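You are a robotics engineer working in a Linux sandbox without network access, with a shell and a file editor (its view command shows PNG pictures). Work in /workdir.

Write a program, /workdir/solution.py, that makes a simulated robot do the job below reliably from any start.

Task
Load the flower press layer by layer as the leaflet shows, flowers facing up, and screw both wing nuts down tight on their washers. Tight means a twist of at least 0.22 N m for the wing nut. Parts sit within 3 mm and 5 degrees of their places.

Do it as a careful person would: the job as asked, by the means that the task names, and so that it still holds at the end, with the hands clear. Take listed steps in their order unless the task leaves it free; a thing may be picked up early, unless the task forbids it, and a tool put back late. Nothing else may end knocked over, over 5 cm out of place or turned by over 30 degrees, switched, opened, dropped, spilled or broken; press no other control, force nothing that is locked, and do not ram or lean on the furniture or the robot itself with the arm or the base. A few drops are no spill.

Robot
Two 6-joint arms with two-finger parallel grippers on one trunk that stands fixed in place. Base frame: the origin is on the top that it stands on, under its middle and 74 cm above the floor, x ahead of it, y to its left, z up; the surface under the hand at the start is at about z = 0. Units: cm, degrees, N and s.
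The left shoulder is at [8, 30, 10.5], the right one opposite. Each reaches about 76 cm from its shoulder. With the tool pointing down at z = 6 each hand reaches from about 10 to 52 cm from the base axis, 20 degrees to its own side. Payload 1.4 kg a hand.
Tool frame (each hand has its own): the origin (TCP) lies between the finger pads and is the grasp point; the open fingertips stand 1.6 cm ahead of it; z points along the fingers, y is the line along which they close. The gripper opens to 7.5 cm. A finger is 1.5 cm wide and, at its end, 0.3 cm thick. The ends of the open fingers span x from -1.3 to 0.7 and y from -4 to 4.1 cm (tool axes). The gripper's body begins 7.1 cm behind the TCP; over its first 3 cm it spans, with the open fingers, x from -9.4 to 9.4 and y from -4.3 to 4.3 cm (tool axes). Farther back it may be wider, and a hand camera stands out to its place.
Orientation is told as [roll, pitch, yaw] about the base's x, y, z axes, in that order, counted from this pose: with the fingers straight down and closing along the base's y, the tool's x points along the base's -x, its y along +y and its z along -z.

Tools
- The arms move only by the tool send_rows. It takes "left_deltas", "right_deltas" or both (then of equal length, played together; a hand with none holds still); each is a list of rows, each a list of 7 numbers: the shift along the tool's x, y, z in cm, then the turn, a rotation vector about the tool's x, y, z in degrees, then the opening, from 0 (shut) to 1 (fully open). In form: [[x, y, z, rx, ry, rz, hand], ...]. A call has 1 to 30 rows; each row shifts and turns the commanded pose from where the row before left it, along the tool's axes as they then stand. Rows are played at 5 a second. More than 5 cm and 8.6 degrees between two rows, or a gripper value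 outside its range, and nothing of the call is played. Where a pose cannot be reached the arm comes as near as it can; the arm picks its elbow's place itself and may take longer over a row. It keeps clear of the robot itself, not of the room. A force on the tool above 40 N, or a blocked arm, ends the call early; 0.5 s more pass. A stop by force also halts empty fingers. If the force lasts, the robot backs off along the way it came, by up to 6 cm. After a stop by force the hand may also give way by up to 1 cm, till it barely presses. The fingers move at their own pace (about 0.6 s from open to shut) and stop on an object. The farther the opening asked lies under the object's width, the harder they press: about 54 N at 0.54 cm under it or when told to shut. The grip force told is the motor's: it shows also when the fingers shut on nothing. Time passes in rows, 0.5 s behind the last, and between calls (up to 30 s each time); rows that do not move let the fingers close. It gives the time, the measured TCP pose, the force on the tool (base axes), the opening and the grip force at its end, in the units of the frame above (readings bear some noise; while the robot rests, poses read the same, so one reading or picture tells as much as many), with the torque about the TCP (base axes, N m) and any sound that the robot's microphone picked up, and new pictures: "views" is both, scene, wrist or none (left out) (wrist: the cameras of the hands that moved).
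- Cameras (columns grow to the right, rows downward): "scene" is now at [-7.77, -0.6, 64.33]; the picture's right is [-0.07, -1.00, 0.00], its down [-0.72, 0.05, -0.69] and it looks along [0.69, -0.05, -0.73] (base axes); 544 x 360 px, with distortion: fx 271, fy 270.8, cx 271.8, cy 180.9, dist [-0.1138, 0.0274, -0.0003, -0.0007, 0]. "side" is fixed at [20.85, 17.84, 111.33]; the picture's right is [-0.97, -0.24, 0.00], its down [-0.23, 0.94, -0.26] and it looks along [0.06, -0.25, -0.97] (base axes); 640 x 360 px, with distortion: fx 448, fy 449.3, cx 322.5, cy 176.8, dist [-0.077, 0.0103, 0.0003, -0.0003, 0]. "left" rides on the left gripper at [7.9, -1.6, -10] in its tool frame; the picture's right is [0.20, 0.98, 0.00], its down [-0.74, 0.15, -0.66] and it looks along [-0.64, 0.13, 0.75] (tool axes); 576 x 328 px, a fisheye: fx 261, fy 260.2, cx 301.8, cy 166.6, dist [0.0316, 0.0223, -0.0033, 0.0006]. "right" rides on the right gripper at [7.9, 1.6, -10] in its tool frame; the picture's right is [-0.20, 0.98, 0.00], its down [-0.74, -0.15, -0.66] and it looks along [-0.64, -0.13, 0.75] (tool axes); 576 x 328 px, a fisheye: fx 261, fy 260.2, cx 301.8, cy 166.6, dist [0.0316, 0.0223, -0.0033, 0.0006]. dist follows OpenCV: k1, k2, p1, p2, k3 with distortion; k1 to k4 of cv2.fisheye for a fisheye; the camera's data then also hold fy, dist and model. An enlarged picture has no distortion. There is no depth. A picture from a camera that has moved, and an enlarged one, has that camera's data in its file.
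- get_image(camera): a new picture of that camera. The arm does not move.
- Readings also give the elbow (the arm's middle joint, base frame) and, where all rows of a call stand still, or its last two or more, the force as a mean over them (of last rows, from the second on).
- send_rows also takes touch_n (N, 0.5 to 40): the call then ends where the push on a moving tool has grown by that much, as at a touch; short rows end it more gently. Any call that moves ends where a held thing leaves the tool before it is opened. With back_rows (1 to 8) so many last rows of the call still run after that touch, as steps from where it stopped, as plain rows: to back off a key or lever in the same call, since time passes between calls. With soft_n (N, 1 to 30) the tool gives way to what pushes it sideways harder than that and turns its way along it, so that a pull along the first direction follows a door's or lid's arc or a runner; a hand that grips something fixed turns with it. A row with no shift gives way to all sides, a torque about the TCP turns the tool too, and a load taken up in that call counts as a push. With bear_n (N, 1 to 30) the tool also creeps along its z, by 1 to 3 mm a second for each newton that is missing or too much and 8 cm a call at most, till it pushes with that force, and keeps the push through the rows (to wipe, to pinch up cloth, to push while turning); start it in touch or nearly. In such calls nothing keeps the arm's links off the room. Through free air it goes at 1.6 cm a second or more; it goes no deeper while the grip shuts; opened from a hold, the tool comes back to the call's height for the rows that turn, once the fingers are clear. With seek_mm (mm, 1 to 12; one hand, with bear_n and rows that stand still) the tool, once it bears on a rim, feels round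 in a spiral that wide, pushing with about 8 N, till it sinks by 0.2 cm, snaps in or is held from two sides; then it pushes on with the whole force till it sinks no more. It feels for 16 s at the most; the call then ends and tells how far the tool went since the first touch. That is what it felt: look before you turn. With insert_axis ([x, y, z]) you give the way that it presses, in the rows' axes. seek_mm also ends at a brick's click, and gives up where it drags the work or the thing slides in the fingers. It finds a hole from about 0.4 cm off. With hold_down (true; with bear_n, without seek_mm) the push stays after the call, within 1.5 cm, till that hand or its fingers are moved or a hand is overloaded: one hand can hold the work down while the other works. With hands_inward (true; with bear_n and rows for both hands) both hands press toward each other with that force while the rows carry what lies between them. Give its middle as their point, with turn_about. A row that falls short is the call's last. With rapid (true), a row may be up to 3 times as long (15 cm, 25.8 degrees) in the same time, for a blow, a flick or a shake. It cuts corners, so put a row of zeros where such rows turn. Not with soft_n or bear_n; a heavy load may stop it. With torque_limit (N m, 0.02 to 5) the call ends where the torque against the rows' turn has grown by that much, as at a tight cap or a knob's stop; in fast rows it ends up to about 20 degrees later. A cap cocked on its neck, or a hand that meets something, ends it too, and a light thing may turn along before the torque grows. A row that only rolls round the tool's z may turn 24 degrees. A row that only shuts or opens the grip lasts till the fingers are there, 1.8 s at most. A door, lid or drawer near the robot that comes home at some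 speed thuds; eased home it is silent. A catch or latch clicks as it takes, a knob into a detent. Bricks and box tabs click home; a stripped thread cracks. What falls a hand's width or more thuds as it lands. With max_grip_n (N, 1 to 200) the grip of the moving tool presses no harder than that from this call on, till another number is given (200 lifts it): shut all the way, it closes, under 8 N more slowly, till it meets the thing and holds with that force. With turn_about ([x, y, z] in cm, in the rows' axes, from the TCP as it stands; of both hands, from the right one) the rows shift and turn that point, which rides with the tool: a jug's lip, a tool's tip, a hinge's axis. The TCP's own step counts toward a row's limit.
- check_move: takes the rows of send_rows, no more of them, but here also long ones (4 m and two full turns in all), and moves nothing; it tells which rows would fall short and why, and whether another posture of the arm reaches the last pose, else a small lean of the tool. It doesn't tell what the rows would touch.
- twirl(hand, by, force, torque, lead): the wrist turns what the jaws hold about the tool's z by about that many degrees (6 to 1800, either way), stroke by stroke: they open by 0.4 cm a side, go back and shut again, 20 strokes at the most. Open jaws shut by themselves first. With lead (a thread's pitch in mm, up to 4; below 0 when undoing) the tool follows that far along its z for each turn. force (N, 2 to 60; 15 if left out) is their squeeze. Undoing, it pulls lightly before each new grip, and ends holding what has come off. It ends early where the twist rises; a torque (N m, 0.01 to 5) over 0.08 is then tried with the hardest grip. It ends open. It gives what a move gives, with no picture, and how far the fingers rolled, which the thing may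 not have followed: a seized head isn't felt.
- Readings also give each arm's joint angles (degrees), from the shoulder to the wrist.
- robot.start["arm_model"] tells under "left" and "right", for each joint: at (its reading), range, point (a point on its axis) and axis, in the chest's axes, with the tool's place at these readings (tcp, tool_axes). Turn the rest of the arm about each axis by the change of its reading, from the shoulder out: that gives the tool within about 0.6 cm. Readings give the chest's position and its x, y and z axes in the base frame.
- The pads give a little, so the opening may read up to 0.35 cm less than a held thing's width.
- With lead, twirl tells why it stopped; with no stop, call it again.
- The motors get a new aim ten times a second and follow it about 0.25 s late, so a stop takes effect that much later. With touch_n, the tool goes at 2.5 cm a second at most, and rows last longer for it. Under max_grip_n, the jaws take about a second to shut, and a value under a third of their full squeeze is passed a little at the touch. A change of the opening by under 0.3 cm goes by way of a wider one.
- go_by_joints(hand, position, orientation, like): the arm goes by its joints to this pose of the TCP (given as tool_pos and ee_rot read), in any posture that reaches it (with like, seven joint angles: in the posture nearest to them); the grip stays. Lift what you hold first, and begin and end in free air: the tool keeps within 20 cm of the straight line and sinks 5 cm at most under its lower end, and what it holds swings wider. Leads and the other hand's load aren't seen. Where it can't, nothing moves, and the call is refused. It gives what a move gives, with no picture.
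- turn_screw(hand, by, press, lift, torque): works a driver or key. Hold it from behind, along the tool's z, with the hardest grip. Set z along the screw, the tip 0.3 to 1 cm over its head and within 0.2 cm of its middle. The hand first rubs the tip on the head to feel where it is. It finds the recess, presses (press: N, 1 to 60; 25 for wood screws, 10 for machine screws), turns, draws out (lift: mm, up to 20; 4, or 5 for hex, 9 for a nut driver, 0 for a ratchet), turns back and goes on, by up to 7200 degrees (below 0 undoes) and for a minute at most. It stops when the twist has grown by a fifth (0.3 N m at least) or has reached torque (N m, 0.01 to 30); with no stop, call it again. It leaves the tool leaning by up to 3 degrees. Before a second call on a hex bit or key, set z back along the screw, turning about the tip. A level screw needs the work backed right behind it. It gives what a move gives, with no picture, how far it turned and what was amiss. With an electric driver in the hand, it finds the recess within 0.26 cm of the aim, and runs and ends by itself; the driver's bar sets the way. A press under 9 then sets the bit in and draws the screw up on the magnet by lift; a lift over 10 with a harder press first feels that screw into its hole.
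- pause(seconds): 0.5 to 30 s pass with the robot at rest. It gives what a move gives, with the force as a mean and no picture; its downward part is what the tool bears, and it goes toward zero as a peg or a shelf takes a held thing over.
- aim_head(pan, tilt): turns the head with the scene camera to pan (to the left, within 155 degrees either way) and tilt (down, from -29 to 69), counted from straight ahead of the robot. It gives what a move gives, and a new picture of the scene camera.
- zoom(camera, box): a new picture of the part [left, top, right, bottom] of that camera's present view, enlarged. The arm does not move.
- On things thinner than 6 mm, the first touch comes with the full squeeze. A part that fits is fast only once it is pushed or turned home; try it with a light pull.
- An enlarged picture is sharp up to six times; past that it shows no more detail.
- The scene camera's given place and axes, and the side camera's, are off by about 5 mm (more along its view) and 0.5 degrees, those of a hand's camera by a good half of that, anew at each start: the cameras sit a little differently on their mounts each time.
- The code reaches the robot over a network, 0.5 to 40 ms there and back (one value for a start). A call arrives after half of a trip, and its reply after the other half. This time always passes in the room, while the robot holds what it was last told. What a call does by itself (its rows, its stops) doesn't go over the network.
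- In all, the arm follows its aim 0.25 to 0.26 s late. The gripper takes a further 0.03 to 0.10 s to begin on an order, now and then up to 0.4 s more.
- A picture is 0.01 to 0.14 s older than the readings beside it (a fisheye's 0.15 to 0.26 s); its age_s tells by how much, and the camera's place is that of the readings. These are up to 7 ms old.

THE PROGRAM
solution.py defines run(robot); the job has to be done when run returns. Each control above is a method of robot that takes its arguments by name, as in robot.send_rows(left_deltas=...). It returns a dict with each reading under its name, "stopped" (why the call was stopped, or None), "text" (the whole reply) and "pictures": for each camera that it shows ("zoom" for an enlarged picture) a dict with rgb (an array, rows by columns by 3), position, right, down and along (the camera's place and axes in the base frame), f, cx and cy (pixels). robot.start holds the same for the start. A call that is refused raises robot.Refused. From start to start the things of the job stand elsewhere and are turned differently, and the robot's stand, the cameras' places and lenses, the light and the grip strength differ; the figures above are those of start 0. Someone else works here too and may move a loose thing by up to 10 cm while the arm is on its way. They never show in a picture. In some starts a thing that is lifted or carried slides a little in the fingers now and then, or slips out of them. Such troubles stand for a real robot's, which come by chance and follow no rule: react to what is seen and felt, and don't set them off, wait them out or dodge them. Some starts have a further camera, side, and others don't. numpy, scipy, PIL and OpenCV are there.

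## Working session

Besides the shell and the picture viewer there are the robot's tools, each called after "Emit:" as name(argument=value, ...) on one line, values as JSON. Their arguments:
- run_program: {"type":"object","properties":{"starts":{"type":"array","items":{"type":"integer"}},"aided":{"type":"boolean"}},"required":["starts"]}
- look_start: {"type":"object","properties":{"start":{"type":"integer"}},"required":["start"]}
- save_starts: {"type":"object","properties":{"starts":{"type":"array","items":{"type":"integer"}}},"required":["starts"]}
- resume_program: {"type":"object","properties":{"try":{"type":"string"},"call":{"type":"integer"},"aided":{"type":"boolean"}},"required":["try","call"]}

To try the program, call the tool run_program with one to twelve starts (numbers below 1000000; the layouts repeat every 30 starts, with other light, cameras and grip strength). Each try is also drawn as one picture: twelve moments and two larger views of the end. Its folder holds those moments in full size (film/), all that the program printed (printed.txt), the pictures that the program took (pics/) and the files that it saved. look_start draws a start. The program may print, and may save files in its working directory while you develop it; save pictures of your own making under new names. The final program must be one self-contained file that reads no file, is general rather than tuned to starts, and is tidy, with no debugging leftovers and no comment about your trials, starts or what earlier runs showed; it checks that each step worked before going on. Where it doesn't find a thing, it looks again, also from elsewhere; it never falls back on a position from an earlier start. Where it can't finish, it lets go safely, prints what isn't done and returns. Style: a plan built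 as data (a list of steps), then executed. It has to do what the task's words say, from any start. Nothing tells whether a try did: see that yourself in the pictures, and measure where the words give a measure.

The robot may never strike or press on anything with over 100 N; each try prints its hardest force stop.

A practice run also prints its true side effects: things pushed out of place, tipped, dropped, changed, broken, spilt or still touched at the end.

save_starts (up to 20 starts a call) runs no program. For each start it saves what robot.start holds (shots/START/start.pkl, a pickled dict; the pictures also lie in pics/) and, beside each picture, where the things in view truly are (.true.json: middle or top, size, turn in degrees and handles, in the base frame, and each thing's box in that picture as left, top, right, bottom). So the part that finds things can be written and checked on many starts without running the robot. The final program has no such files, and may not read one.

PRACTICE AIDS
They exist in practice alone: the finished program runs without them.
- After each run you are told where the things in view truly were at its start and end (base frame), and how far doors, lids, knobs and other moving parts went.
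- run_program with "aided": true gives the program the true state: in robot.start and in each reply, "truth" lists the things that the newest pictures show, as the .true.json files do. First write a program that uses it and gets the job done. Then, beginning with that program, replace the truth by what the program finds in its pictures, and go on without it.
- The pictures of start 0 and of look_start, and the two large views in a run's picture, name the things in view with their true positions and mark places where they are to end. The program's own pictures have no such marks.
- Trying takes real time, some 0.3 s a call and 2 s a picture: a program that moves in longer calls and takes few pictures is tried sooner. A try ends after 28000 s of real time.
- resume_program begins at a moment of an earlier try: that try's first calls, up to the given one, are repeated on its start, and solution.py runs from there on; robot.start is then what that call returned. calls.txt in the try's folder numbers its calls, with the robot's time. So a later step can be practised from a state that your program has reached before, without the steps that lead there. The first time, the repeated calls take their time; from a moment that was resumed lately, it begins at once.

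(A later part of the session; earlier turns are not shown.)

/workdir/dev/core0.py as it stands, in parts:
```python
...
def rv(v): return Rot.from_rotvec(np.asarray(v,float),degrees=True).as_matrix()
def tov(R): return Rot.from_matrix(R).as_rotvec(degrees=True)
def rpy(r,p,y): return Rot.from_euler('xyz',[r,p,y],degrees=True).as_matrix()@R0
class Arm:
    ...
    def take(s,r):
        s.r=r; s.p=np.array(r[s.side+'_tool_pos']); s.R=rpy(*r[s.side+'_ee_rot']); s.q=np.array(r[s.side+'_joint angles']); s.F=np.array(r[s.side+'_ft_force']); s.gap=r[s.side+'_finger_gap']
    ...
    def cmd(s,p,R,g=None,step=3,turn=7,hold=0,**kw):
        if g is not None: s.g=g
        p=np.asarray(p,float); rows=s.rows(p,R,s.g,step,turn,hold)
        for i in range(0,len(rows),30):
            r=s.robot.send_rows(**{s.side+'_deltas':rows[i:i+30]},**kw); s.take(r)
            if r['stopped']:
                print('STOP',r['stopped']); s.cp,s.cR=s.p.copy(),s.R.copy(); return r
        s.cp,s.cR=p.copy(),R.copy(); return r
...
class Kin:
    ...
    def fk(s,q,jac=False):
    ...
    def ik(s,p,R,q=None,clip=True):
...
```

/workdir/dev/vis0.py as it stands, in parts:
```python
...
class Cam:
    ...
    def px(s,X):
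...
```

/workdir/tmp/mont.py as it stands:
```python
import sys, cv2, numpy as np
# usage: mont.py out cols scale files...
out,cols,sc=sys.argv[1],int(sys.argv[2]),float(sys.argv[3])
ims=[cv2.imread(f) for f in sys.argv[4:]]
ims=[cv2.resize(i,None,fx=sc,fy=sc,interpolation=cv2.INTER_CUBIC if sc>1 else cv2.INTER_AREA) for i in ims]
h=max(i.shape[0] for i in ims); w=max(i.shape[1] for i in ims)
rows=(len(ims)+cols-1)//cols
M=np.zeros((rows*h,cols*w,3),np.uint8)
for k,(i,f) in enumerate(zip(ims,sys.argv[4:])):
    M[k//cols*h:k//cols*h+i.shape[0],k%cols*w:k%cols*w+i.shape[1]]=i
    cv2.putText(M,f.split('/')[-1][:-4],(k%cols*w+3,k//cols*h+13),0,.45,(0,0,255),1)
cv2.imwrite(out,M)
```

View /workdir/tmp/a.png

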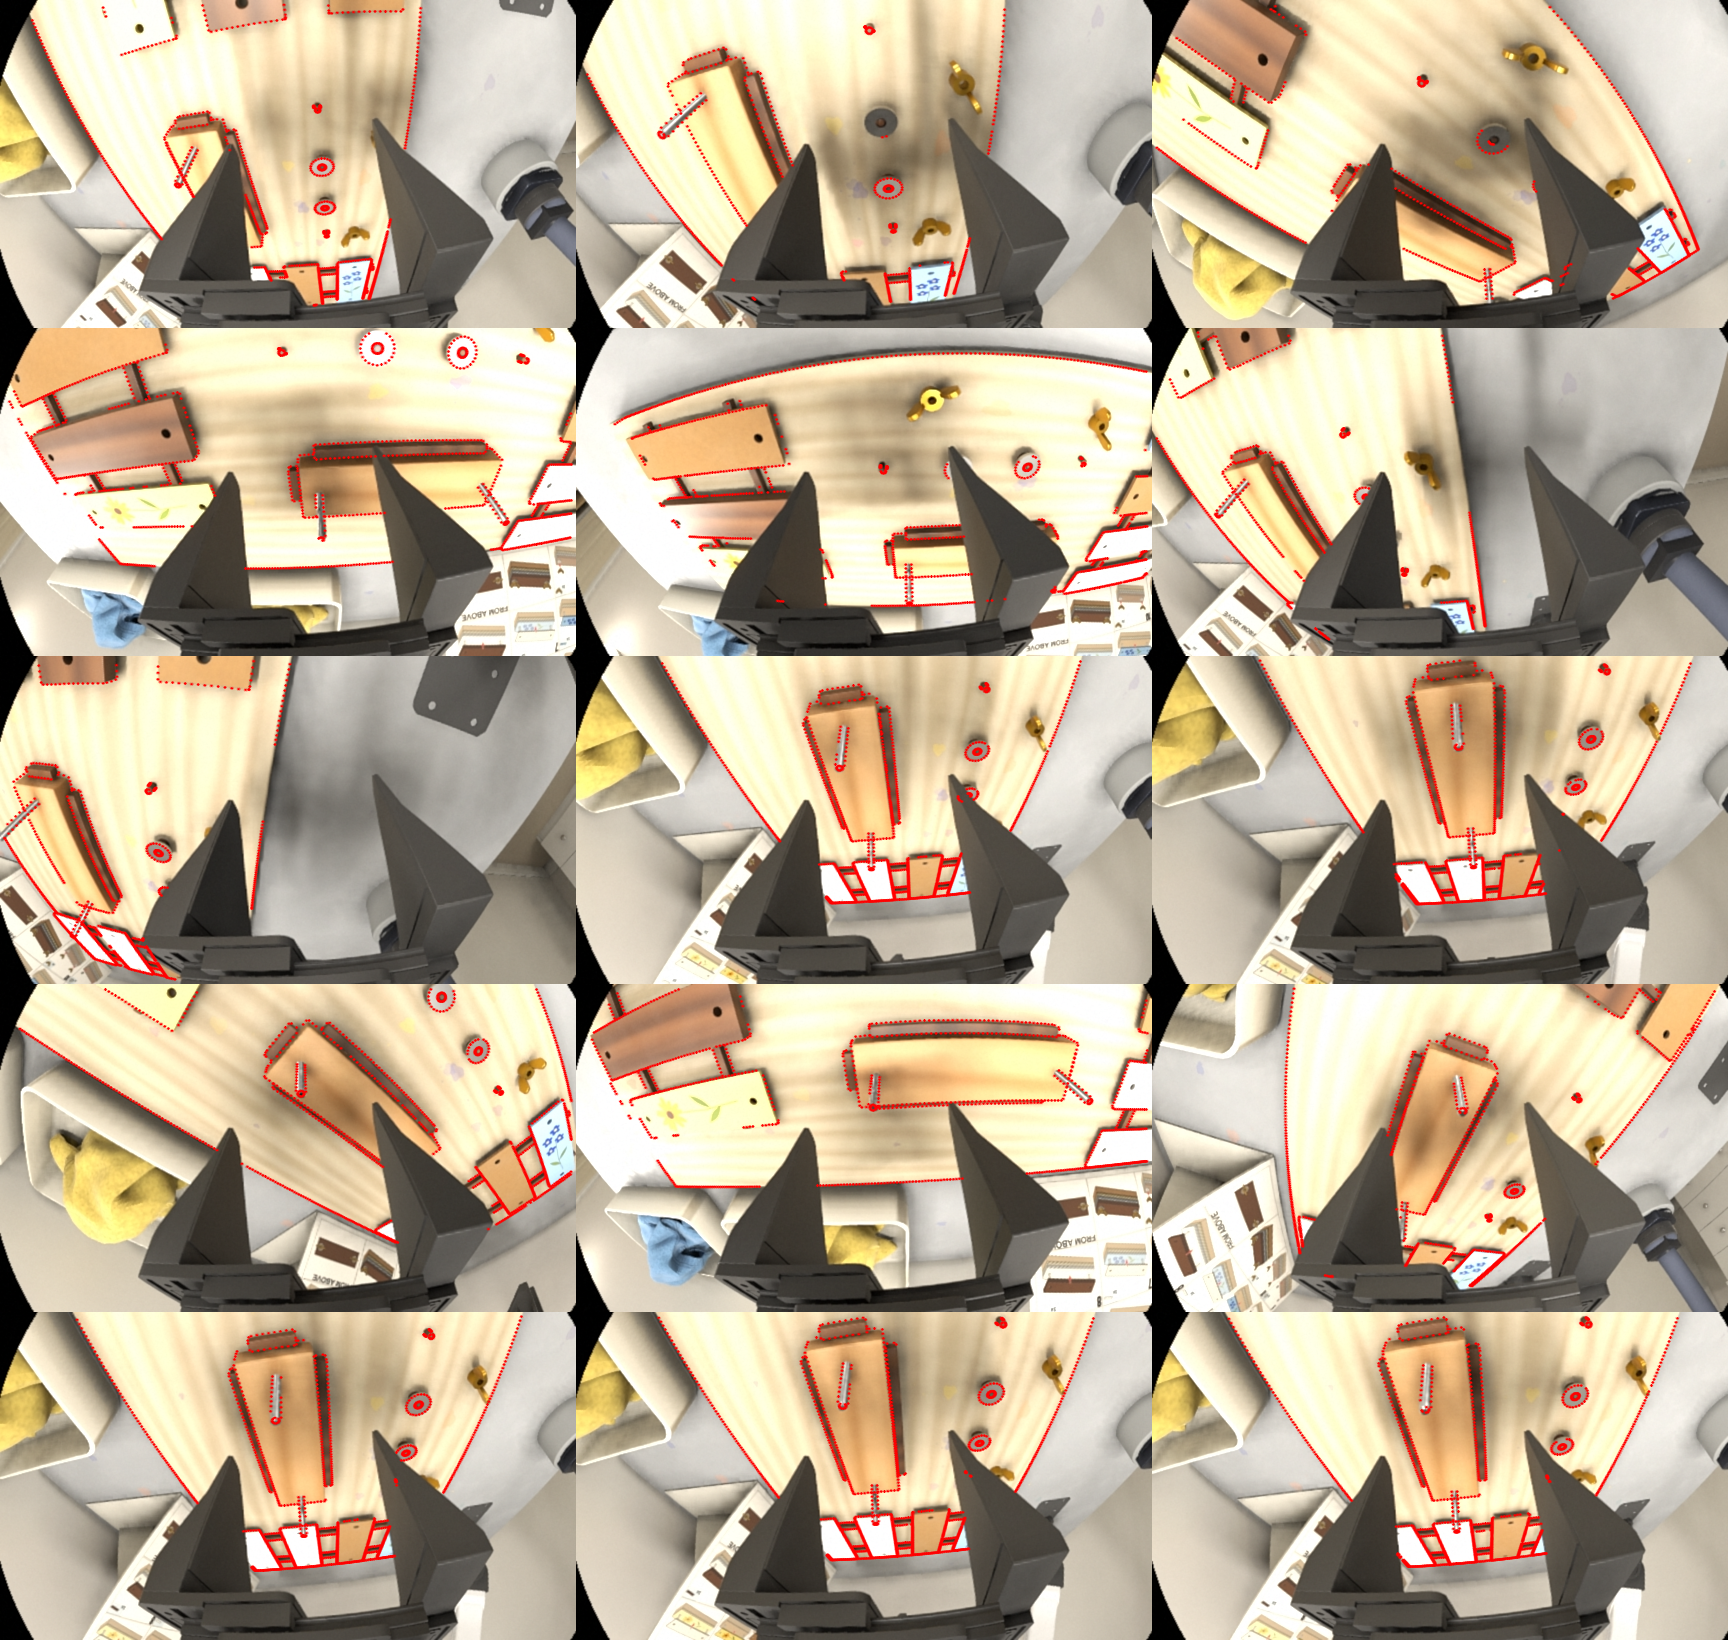

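```bash
cd /workdir; cat > dev/e3.py <<'E'
def proj(p,X):
    return Cam(p).px(X)
def run(robot):
    T=robot.start['truth']; c=np.array([t for t in T if t['name']=='press base'][0]['centre']); c[2]=0
    log=[]; p=robot.start['pictures']['scene']
    def z(cam,X,w,p,tag='zoom',a=None):
        u,v=proj(p,X); r=robot.zoom(camera=cam,box=[int(u-w),int(v-w*.62),int(u+w),int(v+w*.62)])
        log.append((tag,cam,a and {k:v for k,v in a.r.items() if k not in('pictures','truth')},r['pictures']['zoom'],None))
    for side,s in(('right',-1),('left',1)):
        a=Arm(robot,side); K=Kin(robot.start['arm_model'][side],np.array(robot.start['chest position']))
        def snap(tag):
            r=robot.get_image(camera=a.side); log.append((tag,a.side,{k:v for k,v in a.r.items() if k not in('pictures','truth')},r['pictures'][a.side],(a.cp,a.cR))); return r['pictures'][a.side]
        def path(ways):
            rows=[]
            for q,step,turn in ways:
                P,R=K.fk(q); rows+=a.rows(P,R,a.g,step,turn); a.cp,a.cR=P,R
            r=robot.send_rows(**{side+'_deltas':rows}); a.take(r); assert not r['stopped']
        if s<0:
            a.cmd([32,-22,12],rpy(0,0,90)); z('scene',[32,-18,18],70,p)
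            ps=robot.start['pictures']['side']; z('side',[32,-18,18],70,ps)
            R=rv([40,0,0])@rpy(0,0,90); a.cmd([32,-12,14],R); z('scene',[32,-16,20],70,p)
            R=rv([0,-30,0])@rpy(0,0,90); a.cmd([32,-12,14],R); z('scene',[28,-9,20],70,p)
        P=c+[0,s*4,11.5]; R=rv([-s*20,0,0])@rpy(0,0,-s*90)
        a.cmd(P+[0,0,1],R,g=1); snap('open')
        a.cmd(P+[0,0,1],R,g=0,hold=4); snap('shut'); robot.zoom(camera=side,box=[220,90,380,250])
        a.cmd(P+[0,0,1],R,g=.4,hold=4); snap('half')
        a.cmd(P+[0,0,1],R,g=.7,hold=4)
        rng=np.random.default_rng(1)
        for mode in ('side','slow','degauss'):
          for i in range(8):
            d=np.zeros(3) if i<4 else np.r_[rng.uniform(-.2,.2,2),0]
            q,e=K.ik(P+d,R); qu,e2=K.ik(P+d+[0,0,1.5],R); assert e<.01 and e2<.01
            o=np.array([2.,0,0,0,2.5,4])
            if mode=='side': path([(qu+o,3,7),(qu+o,3,7),(qu*.5+q*.5,.6,2),(q,.3,1)])
            if mode=='slow': path([(qu+o,3,7),(qu+o,3,7),(qu*.5+q*.5+o*.2,.4,1),(q,.1,.2)])
            if mode=='degauss':
                o=np.array([1.2,1,-1.2,1.5,2,3]); path([(q+o*(-1)**k*(1-k/12),.1 if 0 else 5,8) for k in range(13) for _ in range(2)])
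            print(side,mode,d,a.p-P-d,tov(a.R@R.T),a.q[Kin.USED]-q)
            snap(mode); log[-1]=log[-1][:4]+((P+d,R),)
        a.cmd([34,s*30,12],rpy(0,0,-s*60))
    pickle.dump(log,open('log.pkl','wb'))
E
cat dev/core0.py dev/vis0.py dev/e3.py > solution.py
```

```text
(no output)
```

Emit:
run_program(starts=[1,5], aided=true)

```text
start 1: the program ran to its end; ended at 207 s after 121 calls; force stops 0; side effects: none; picture: runs/006_start1/film.png
truly, at the start (base frame, cm): press card middle [30.7, 22.5, 2.8], turned -90.0 degrees; yellow flower sheet middle [38.9, -28.5, 2.8], turned -90.0 degrees; white blotter middle [38.9, 22.5, 2.8], turned -90.0 degrees; press card middle [22.5, -28.5, 2.8], turned -90.0 degrees; blue flower sheet middle [22.5, 22.5, 2.8], turned -90.0 degrees; white blotter middle [47.1, 22.5, 2.8], turned -90.0 degrees; press plate middle [30.7, -28.5, 3.2], turned -90.0 degrees; press washer middle [26.5, 0.0, 2.9], turned -90.0 degrees; press washer middle [26.5, -6.0, 2.9], turned -90.0 degrees; wing nut middle [22.8, 5.5, 2.9], turned 138.0 degrees; wing nut middle [15.5, -16.1, 0.7], turned -9.0 degrees; flower press leaflet middle [63.0, 27.0, 13.3], turned -90.0 degrees; yellow painting shirt middle [62.1, -18.9, 3.8], its own corners (two of the hem, then the upper outer ends) [[64.4, -15.9, 0.5], [63.4, -21.7, 0.5], [65.3, -28.4, 0.5], [57.8, -13.9, 0.5]], the middle of its top edge [61.7, -22.4, 6.4], 18% lying open; washing basket middle [62.7, -20.0, 3.0], turned -90.0 degrees; press base middle [37.5, -3.0, 5.1], turned -90.0 degrees; drawing board middle [34.5, -3.0, 1.5], turned -90.0 degrees
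truly, at the end (base frame, cm): press card middle [30.7, 22.5, 2.8], turned -90.0 degrees; yellow flower sheet middle [38.9, -28.5, 2.8], turned -90.0 degrees; white blotter middle [38.9, 22.5, 2.8], turned -90.0 degrees; press card middle [22.5, -28.5, 2.8], turned -90.0 degrees; blue flower sheet middle [22.5, 22.5, 2.8], turned -90.0 degrees; white blotter middle [47.1, 22.5, 2.8], turned -90.0 degrees; press plate middle [30.7, -28.5, 3.2], turned -90.0 degrees; press washer middle [26.5, 0.0, 2.9], turned -90.0 degrees; press washer middle [26.5, -6.0, 2.9], turned -90.0 degrees; wing nut middle [22.8, 5.5, 2.9], turned 138.0 degrees; wing nut middle [15.5, -16.1, 0.7], turned -9.0 degrees; flower press leaflet middle [63.0, 27.0, 13.3], turned -90.0 degrees; press base middle [37.5, -3.0, 5.1], turned -90.0 degrees; drawing board middle [34.5, -3.0, 1.5], turned -90.0 degrees; yellow painting shirt middle [62.1, -18.9, 3.8], its own corners (two of the hem, then the upper outer ends) [[64.4, -15.9, 0.5], [63.4, -21.7, 0.5], [65.3, -28.4, 0.5], [57.8, -13.9, 0.5]], the middle of its top edge [61.7, -22.4, 6.4], 18% lying open; washing basket middle [62.7, -20.0, 3.0], turned -90.0 degrees
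  -0.2] [-0.38  0.62 -1.81  1.14 -0.02 -0.16]
left side [0. 0. 0.] [-0.03 -0.04  0.98] [-0.1  -0.66  0.34] [ 0.22 -0.37 -1.65  1.26  0.54  0.55]
left side [0. 0. 0.] [-0.04 -0.07  0.7 ] [ 0.   -0.56  0.61] [ 0.22 -0.37 -1.05  0.76  0.64  0.85]
left side [0. 0. 0.] [-0.12 -0.05  0.54] [ 0.2  -0.38  0.54] [ 0.32 -0.37 -0.75  0.66  0.64  0.75]
left side [0. 0. 0.] [ 0.06 -0.01  1.02] [ 0.   -0.66  0.84] [ 0.12 -0.27 -1.95  1.46  0.64  0.85]
left side [0.   0.18 0.  ] [-0.02 -0.02  0.61] [ 0.4  -0.37  0.64] [ 0.21  0.01 -1.37  1.26  0.68  0.74]
left side [-0.14  0.18  0.  ] [ 0.06 -0.05  0.5 ] [ 0.4  -0.28  0.6 ] [ 0.17  0.31 -1.63  1.25  0.65  0.7 ]
left side [-0.08 -0.03  0.  ] [-0.06  0.02  0.87] [ 0.2  -0.47  0.67] [ 0.22 -0.17 -1.81  1.54  0.71  0.75]
left side [ 0.13 -0.04  0.  ] [-0.01  0.03  0.71] [ 0.2  -0.56  0.6 ] [ 0.2  -0.3  -1.14  0.97  0.75  0.73]
left slow [0. 0. 0.] [0.01 0.   0.55] [ 0.4  -0.37  0.74] [ 0.22 -0.07 -1.25  1.06  0.74  0.85]
left slow [0. 0. 0.] [0.03 0.03 0.58] [ 0.4  -0.37  0.74] [ 0.12  0.03 -1.35  1.16  0.74  0.75]
left slow [0. 0. 0.] [-0.03  0.02  0.52] [ 0.4  -0.19  0.77] [ 0.12  0.03 -1.25  1.16  0.64  0.85]
left slow [0. 0. 0.] [0.05 0.09 0.61] [ 0.2  -0.19  0.77] [ 0.02  0.03 -1.45  1.26  0.44  0.65]
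left slow [ 0.02 -0.19  0.  ] [0.04 0.18 0.86] [-0.1  -0.19  0.77] [-0.16 -0.32 -1.52  1.43  0.19  0.57]
left slow [0.1  0.02 0.  ] [-0.04  0.19  0.49] [0.3 0.  0.8] [-0.08 -0.16 -0.86  1.14  0.36  0.65]
left slow [-0.07  0.12  0.  ] [0.06 0.26 0.28] [0.4  0.47 0.93] [-0.33  0.35 -1.24  1.32  0.15  0.6 ]
left slow [-0.08 -0.02  0.  ] [0.07 0.27 0.36] [0.3  0.19 0.63] [-0.27  0.16 -1.05  1.16  0.11  0.26]
left degauss [0. 0. 0.] [0.22 0.22 0.12] [-0.3   0.09  0.17] [-0.58  0.03 -0.25  0.26 -0.36 -0.35]
left degauss [0. 0. 0.] [ 0.17  0.44 -0.06] [-0.    0.47  0.33] [-0.78  0.03  0.15  0.36 -0.46 -0.45]
left degauss [0. 0. 0.] [0.1  0.39 0.08] [-0.1   0.56  0.19] [-0.68 -0.07 -0.15  0.66 -0.46 -0.35]
left degauss [0. 0. 0.] [ 0.02  0.48 -0.11] [0.1  0.75 0.33] [-0.68 -0.07  0.25  0.56 -0.46 -0.35]
left degauss [-0.15 -0.04  0.  ] [ 0.08  0.5  -0.31] [0.3  0.85 0.29] [-0.76  0.16  0.39  0.43 -0.4  -0.33]
left degauss [-0.12 -0.1   0.  ] [0.11 0.38 0.  ] [-0.1   0.66  0.16] [-0.69  0.02  0.02  0.47 -0.61 -0.36]
left degauss [ 0.1  -0.09  0.  ] [0.16 0.37 0.32] [-0.4   0.19  0.23] [-0.68 -0.42 -0.11  0.48 -0.46 -0.35]
left degauss [-0.01  0.19  0.  ] [ 0.29  0.45 -0.16] [-0.    0.56  0.39] [-0.89  0.25 -0.03  0.38 -0.42 -0.36]

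start 5: the program ran to its end; ended at 205 s after 121 calls; force stops 0; side effects: none; picture: runs/006_start5/film.png
truly, at the start (base frame, cm): press card middle [30.7, 22.5, 2.8], turned -90.0 degrees; yellow flower sheet middle [38.9, -28.5, 2.8], turned -90.0 degrees; white blotter middle [38.9, 22.5, 2.8], turned -90.0 degrees; press card middle [22.5, -28.5, 2.8], turned -90.0 degrees; blue flower sheet middle [22.5, 22.5, 2.8], turned -90.0 degrees; white blotter middle [47.1, 22.5, 2.8], turned -90.0 degrees; press plate middle [30.7, -28.5, 3.2], turned -90.0 degrees; press washer middle [26.5, 0.0, 2.9], turned -90.0 degrees; press washer middle [26.5, -6.0, 2.9], turned -90.0 degrees; wing nut middle [22.9, 6.4, 2.9], turned 24.0 degrees; wing nut middle [21.0, -8.1, 2.9], turned -61.0 degrees; flower press leaflet middle [63.0, 27.0, 13.3], turned -90.0 degrees; yellow painting shirt middle [62.1, -18.9, 3.8], its own corners (two of the hem, then the upper outer ends) [[64.4, -15.9, 0.5], [63.4, -21.7, 0.5], [65.3, -28.4, 0.5], [57.8, -13.9, 0.5]], the middle of its top edge [61.7, -22.4, 6.4], 18% lying open; washing basket middle [62.7, -20.0, 3.0], turned -90.0 degrees; press base middle [37.5, -3.0, 5.1], turned -90.0 degrees; drawing board middle [34.5, -3.0, 1.5], turned -90.0 degrees
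truly, at the end (base frame, cm): press card middle [30.7, 22.5, 2.8], turned -90.0 degrees; yellow flower sheet middle [38.9, -28.5, 2.8], turned -90.0 degrees; white blotter middle [38.9, 22.5, 2.8], turned -90.0 degrees; press card middle [22.5, -28.5, 2.8], turned -90.0 degrees; blue flower sheet middle [22.5, 22.5, 2.8], turned -90.0 degrees; white blotter middle [47.1, 22.5, 2.8], turned -90.0 degrees; press plate middle [30.7, -28.5, 3.2], turned -90.0 degrees; press washer middle [26.5, 0.0, 2.9], turned -90.0 degrees; press washer middle [26.5, -6.0, 2.9], turned -90.0 degrees; wing nut middle [22.9, 6.4, 2.9], turned 24.0 degrees; wing nut middle [21.0, -8.1, 2.9], turned -61.0 degrees; flower press leaflet middle [63.0, 27.0, 13.3], turned -90.0 degrees; press base middle [37.5, -3.0, 5.1], turned -90.0 degrees; drawing board middle [34.5, -3.0, 1.5], turned -90.0 degrees; yellow painting shirt middle [62.1, -18.9, 3.8], its own corners (two of the hem, then the upper outer ends) [[64.4, -15.9, 0.5], [63.4, -21.7, 0.5], [65.3, -28.4, 0.5], [57.8, -13.9, 0.5]], the middle of its top edge [61.7, -22.4, 6.4], 18% lying open; washing basket middle [62.7, -20.0, 3.0], turned -90.0 degrees
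94  0.96  0.07  0.22]
left side [0. 0. 0.] [-0.21  0.13  0.72] [ 0.4  -0.47  0.77] [ 0.32 -0.55 -0.77  1.07  0.84  0.94]
left side [0. 0. 0.] [-0.09  0.14  0.86] [ 0.5  -0.75  0.87] [ 0.32 -0.55 -1.07  1.27  1.14  0.94]
left side [0. 0. 0.] [-0.19  0.13  0.6 ] [ 0.6  -0.56  0.8 ] [ 0.32 -0.55 -0.57  0.87  1.04  0.94]
left side [0. 0. 0.] [-0.16  0.14  0.7 ] [ 0.5  -0.47  0.77] [ 0.32 -0.55 -0.77  1.07  0.94  0.84]
left side [0.   0.18 0.  ] [-0.17  0.13  0.55] [ 0.8  -0.47  0.67] [ 0.41 -0.27 -0.9   1.16  1.09  0.83]
left side [-0.14  0.18  0.  ] [-0.14  0.14  0.44] [0.6  0.1  0.67] [ 0.17  0.03 -1.15  1.35  0.66  0.7 ]
left side [-0.08 -0.03  0.  ] [-0.12  0.19  0.74] [ 0.4  -0.28  0.8 ] [ 0.12 -0.45 -1.03  1.35  0.72  0.74]
left side [ 0.13 -0.04  0.  ] [-0.12  0.24  1.08] [ 0.2  -0.66  0.74] [ 0.1  -0.78 -1.27  1.48  0.86  0.72]
left slow [0. 0. 0.] [-0.15  0.12  0.86] [ 0.4  -0.47  0.87] [ 0.32 -0.45 -1.27  1.37  0.84  0.94]
left slow [0. 0. 0.] [-0.08  0.21  0.77] [ 0.5  -0.56  0.8 ] [ 0.12 -0.45 -1.07  1.27  0.94  0.74]
left slow [0. 0. 0.] [-0.13  0.31  0.78] [ 0.7  -0.37  0.93] [ 0.12 -0.45 -1.17  1.57  0.94  0.84]
left slow [0. 0. 0.] [-0.07  0.29  0.94] [ 0.3  -0.19  0.87] [-0.08 -0.45 -1.47  1.77  0.54  0.74]
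left slow [ 0.02 -0.19  0.  ] [-0.06  0.32  1.03] [ 0.2  -0.56  0.7 ] [-0.06 -0.8  -1.24  1.54  0.7   0.46]
left slow [0.1  0.02 0.  ] [-0.05  0.37  0.58] [ 0.4  -0.19  0.87] [-0.18 -0.63 -0.49  0.95  0.57  0.65]
left slow [-0.07  0.12  0.  ] [-0.07  0.3   0.29] [0.5  0.29 0.8 ] [-0.23 -0.12 -0.67  1.12  0.36  0.6 ]
left slow [-0.08 -0.02  0.  ] [-0.09  0.44  0.25] [0.6  0.38 0.87] [-0.27 -0.32 -0.27  1.06  0.32  0.55]
left degauss [0. 0. 0.] [0.16 0.47 0.14] [-0.2   0.09  0.17] [-0.68 -0.45  0.23  0.27 -0.36 -0.56]
left degauss [0. 0. 0.] [0.11 0.45 0.16] [-0.2   0.28  0.3 ] [-0.68 -0.45  0.23  0.37 -0.46 -0.36]
left degauss [0. 0. 0.] [ 0.11  0.58 -0.01] [-0.1   0.47  0.13] [-0.88 -0.45  0.63  0.27 -0.46 -0.66]
left degauss [0. 0. 0.] [0.13 0.52 0.08] [-0.1   0.28  0.4 ] [-0.78 -0.45  0.43  0.17 -0.36 -0.36]
left degauss [-0.15 -0.04  0.  ] [ 0.17  0.53 -0.04] [-0.1   0.47  0.23] [-0.86 -0.21  0.27  0.34 -0.5  -0.53]
left degauss [-0.12 -0.1   0.  ] [ 0.11  0.56 -0.03] [-0.    0.38  0.26] [-0.79 -0.36  0.49  0.27 -0.41 -0.47]
left degauss [ 0.1  -0.09  0.  ] [0.02 0.49 0.26] [-0.3   0.19  0.23] [-0.68 -0.7   0.46  0.29 -0.46 -0.46]
left degauss [-0.01  0.19  0.  ] [ 0.09  0.54 -0.12] [0.2  0.56 0.2 ] [-0.79 -0.13  0.34  0.49 -0.31 -0.46]
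```

```bash
cd /workdir; ls runs; cat runs/006_start1/printed.txt;  P=runs/006_start1/pics; python3 tmp/mont.py tmp/a.png 3 1.1 $(ls $P/*zoom.png)
```

```text
003_start0
004_start0
005_start1
005_start5
005_start6
006_start1
006_start5
right side [0. 0. 0.] [-0.01 -0.01  1.2 ] [-0.2  -1.41 -0.21] [ 0.46 -0.96 -1.31  1.15  1.13  0.49]
right side [0. 0. 0.] [-0.03 -0.02  1.23] [-0.2  -1.22 -0.24] [ 0.46 -0.96 -1.41  1.35  1.03  0.49]
right side [0. 0. 0.] [0.   0.02 1.17] [ 0.1  -1.13 -0.31] [ 0.36 -0.96 -1.31  1.15  0.73  0.59]
right side [0. 0. 0.] [-0.05 -0.07  0.99] [-0.2  -1.13 -0.11] [ 0.36 -0.96 -0.91  0.95  0.83  0.29]
right side [0.   0.18 0.  ] [-0.03 -0.08  1.14] [ 0.   -1.03 -0.28] [ 0.24 -0.99 -1.3   1.23  0.68  0.36]
right side [-0.14  0.18  0.  ] [-0.05  0.    0.96] [-0.3  -0.94 -0.34] [ 0.42 -0.69 -1.31  1.18  0.96  0.63]
right side [-0.08 -0.03  0.  ] [-0.01 -0.11  0.81] [-0.4  -0.75 -0.37] [ 0.24 -0.57 -1.07  1.13  0.82  0.46]
right side [ 0.13 -0.04  0.  ] [ 0.07 -0.11  1.03] [-0.   -1.13 -0.51] [ 0.12 -0.98 -1.    0.82  0.76  0.54]
right slow [0. 0. 0.] [ 0.01 -0.05  0.89] [-0.3  -1.03 -0.37] [ 0.26 -0.66 -1.11  0.95  0.93  0.49]
right slow [0. 0. 0.] [0.12 0.   1.1 ] [-0.1  -1.22 -0.64] [ 0.26 -0.66 -1.51  1.05  0.93  0.69]
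right slow [0. 0. 0.] [ 0.13 -0.01  1.19] [-0.   -1.13 -0.71] [ 0.16 -0.66 -1.81  1.35  0.73  0.69]
right slow [0. 0. 0.] [0.24 0.05 1.23] [-0.1  -1.13 -0.61] [ 0.16 -0.26 -2.41  1.55  0.83  0.69]
right slow [ 0.02 -0.19  0.  ] [0.24 0.07 1.15] [-0.3  -1.03 -0.47] [ 0.31 -0.07 -2.46  1.74  0.98  0.54]
right slow [0.1  0.02 0.  ] [0.27 0.03 1.1 ] [-0.2  -0.94 -0.64] [ 0.13  0.02 -2.5   1.65  0.84  0.65]
right slow [-0.07  0.12  0.  ] [0.35 0.14 1.19] [-0.2  -0.94 -0.64] [ 0.26  0.24 -3.01  1.91  0.89  0.78]
right slow [-0.08 -0.02  0.  ] [0.34 0.14 1.23] [-0.4  -0.85 -0.6 ] [ 0.22  0.42 -3.36  2.23  0.92  0.74]
right degauss [0. 0. 0.] [ 0.43 -0.01  0.48] [ 0.1  -0.19 -0.27] [-0.34  0.64 -1.91  1.05 -0.07 -0.11]
right degauss [0. 0. 0.] [ 0.42 -0.01  0.46] [ 0.1  -0.19 -0.17] [-0.34  0.74 -2.01  1.15  0.03 -0.11]
right degauss [0. 0. 0.] [0.34 0.   0.44] [ 0.  -0.  -0.2] [-0.24  0.74 -2.01  1.35  0.03 -0.11]
right degauss [0. 0. 0.] [0.52 0.02 0.48] [ 0.2  -0.19 -0.27] [-0.44  0.74 -2.11  1.05 -0.07 -0.11]
right degauss [-0.15 -0.04  0.  ] [0.45 0.1  0.29] [ 0.  -0.  -0.2] [-0.21  1.08 -2.18  1.2   0.01  0.01]
right degauss [-0.12 -0.1   0.  ] [0.49 0.11 0.28] [ 0.  -0.  -0.1] [-0.22  1.09 -2.19  1.07  0.03 -0.1 ]
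right degauss [ 0.1  -0.09  0.  ] [ 0.36 -0.09  0.37] [ 0.    0.19 -0.33] [-0.44  0.74 -1.88  1.25 -0.13 -0.02]
right degauss [-0.01  0.19  0.  ] [ 0.32 -0.03  0.39] [ 0.1 -0.  -0.2] [-0.38  0.62 -1.81  1.14 -0.02 -0.16]
left side [0. 0. 0.] [-0.03 -0.04  0.98] [-0.1  -0.66  0.34] [ 0.22 -0.37 -1.65  1.26  0.54  0.55]
left side [0. 0. 0.] [-0.04 -0.07  0.7 ] [ 0.   -0.56  0.61] [ 0.22 -0.37 -1.05  0.76  0.64  0.85]
left side [0. 0. 0.] [-0.12 -0.05  0.54] [ 0.2  -0.38  0.54] [ 0.32 -0.37 -0.75  0.66  0.64  0.75]
left side [0. 0. 0.] [ 0.06 -0.01  1.02] [ 0.   -0.66  0.84] [ 0.12 -0.27 -1.95  1.46  0.64  0.85]
left side [0.   0.18 0.  ] [-0.02 -0.02  0.61] [ 0.4  -0.37  0.64] [ 0.21  0.01 -1.37  1.26  0.68  0.74]
left side [-0.14  0.18  0.  ] [ 0.06 -0.05  0.5 ] [ 0.4  -0.28  0.6 ] [ 0.17  0.31 -1.63  1.25  0.65  0.7 ]
left side [-0.08 -0.03  0.  ] [-0.06  0.02  0.87] [ 0.2  -0.47  0.67] [ 0.22 -0.17 -1.81  1.54  0.71  0.75]
left side [ 0.13 -0.04  0.  ] [-0.01  0.03  0.71] [ 0.2  -0.56  0.6 ] [ 0.2  -0.3  -1.14  0.97  0.75  0.73]
left slow [0. 0. 0.] [0.01 0.   0.55] [ 0.4  -0.37  0.74] [ 0.22 -0.07 -1.25  1.06  0.74  0.85]
left slow [0. 0. 0.] [0.03 0.03 0.58] [ 0.4  -0.37  0.74] [ 0.12  0.03 -1.35  1.16  0.74  0.75]
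left slow [0. 0. 0.] [-0.03  0.02  0.52] [ 0.4  -0.19  0.77] [ 0.12  0.03 -1.25  1.16  0.64  0.85]
left slow [0. 0. 0.] [0.05 0.09 0.61] [ 0.2  -0.19  0.77] [ 0.02  0.03 -1.45  1.26  0.44  0.65]
left slow [ 0.02 -0.19  0.  ] [0.04 0.18 0.86] [-0.1  -0.19  0.77] [-0.16 -0.32 -1.52  1.43  0.19  0.57]
left slow [0.1  0.02 0.  ] [-0.04  0.19  0.49] [0.3 0.  0.8] [-0.08 -0.16 -0.86  1.14  0.36  0.65]
left slow [-0.07  0.12  0.  ] [0.06 0.26 0.28] [0.4  0.47 0.93] [-0.33  0.35 -1.24  1.32  0.15  0.6 ]
left slow [-0.08 -0.02  0.  ] [0.07 0.27 0.36] [0.3  0.19 0.63] [-0.27  0.16 -1.05  1.16  0.11  0.26]
left degauss [0. 0. 0.] [0.22 0.22 0.12] [-0.3   0.09  0.17] [-0.58  0.03 -0.25  0.26 -0.36 -0.35]
left degauss [0. 0. 0.] [ 0.17  0.44 -0.06] [-0.    0.47  0.33] [-0.78  0.03  0.15  0.36 -0.46 -0.45]
left degauss [0. 0. 0.] [0.1  0.39 0.08] [-0.1   0.56  0.19] [-0.68 -0.07 -0.15  0.66 -0.46 -0.35]
left degauss [0. 0. 0.] [ 0.02  0.48 -0.11] [0.1  0.75 0.33] [-0.68 -0.07  0.25  0.56 -0.46 -0.35]
left degauss [-0.15 -0.04  0.  ] [ 0.08  0.5  -0.31] [0.3  0.85 0.29] [-0.76  0.16  0.39  0.43 -0.4  -0.33]
left degauss [-0.12 -0.1   0.  ] [0.11 0.38 0.  ] [-0.1   0.66  0.16] [-0.69  0.02  0.02  0.47 -0.61 -0.36]
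left degauss [ 0.1  -0.09  0.  ] [0.16 0.37 0.32] [-0.4   0.19  0.23] [-0.68 -0.42 -0.11  0.48 -0.46 -0.35]
left degauss [-0.01  0.19  0.  ] [ 0.29  0.45 -0.16] [-0.    0.56  0.39] [-0.89  0.25 -0.03  0.38 -0.42 -0.36]
```

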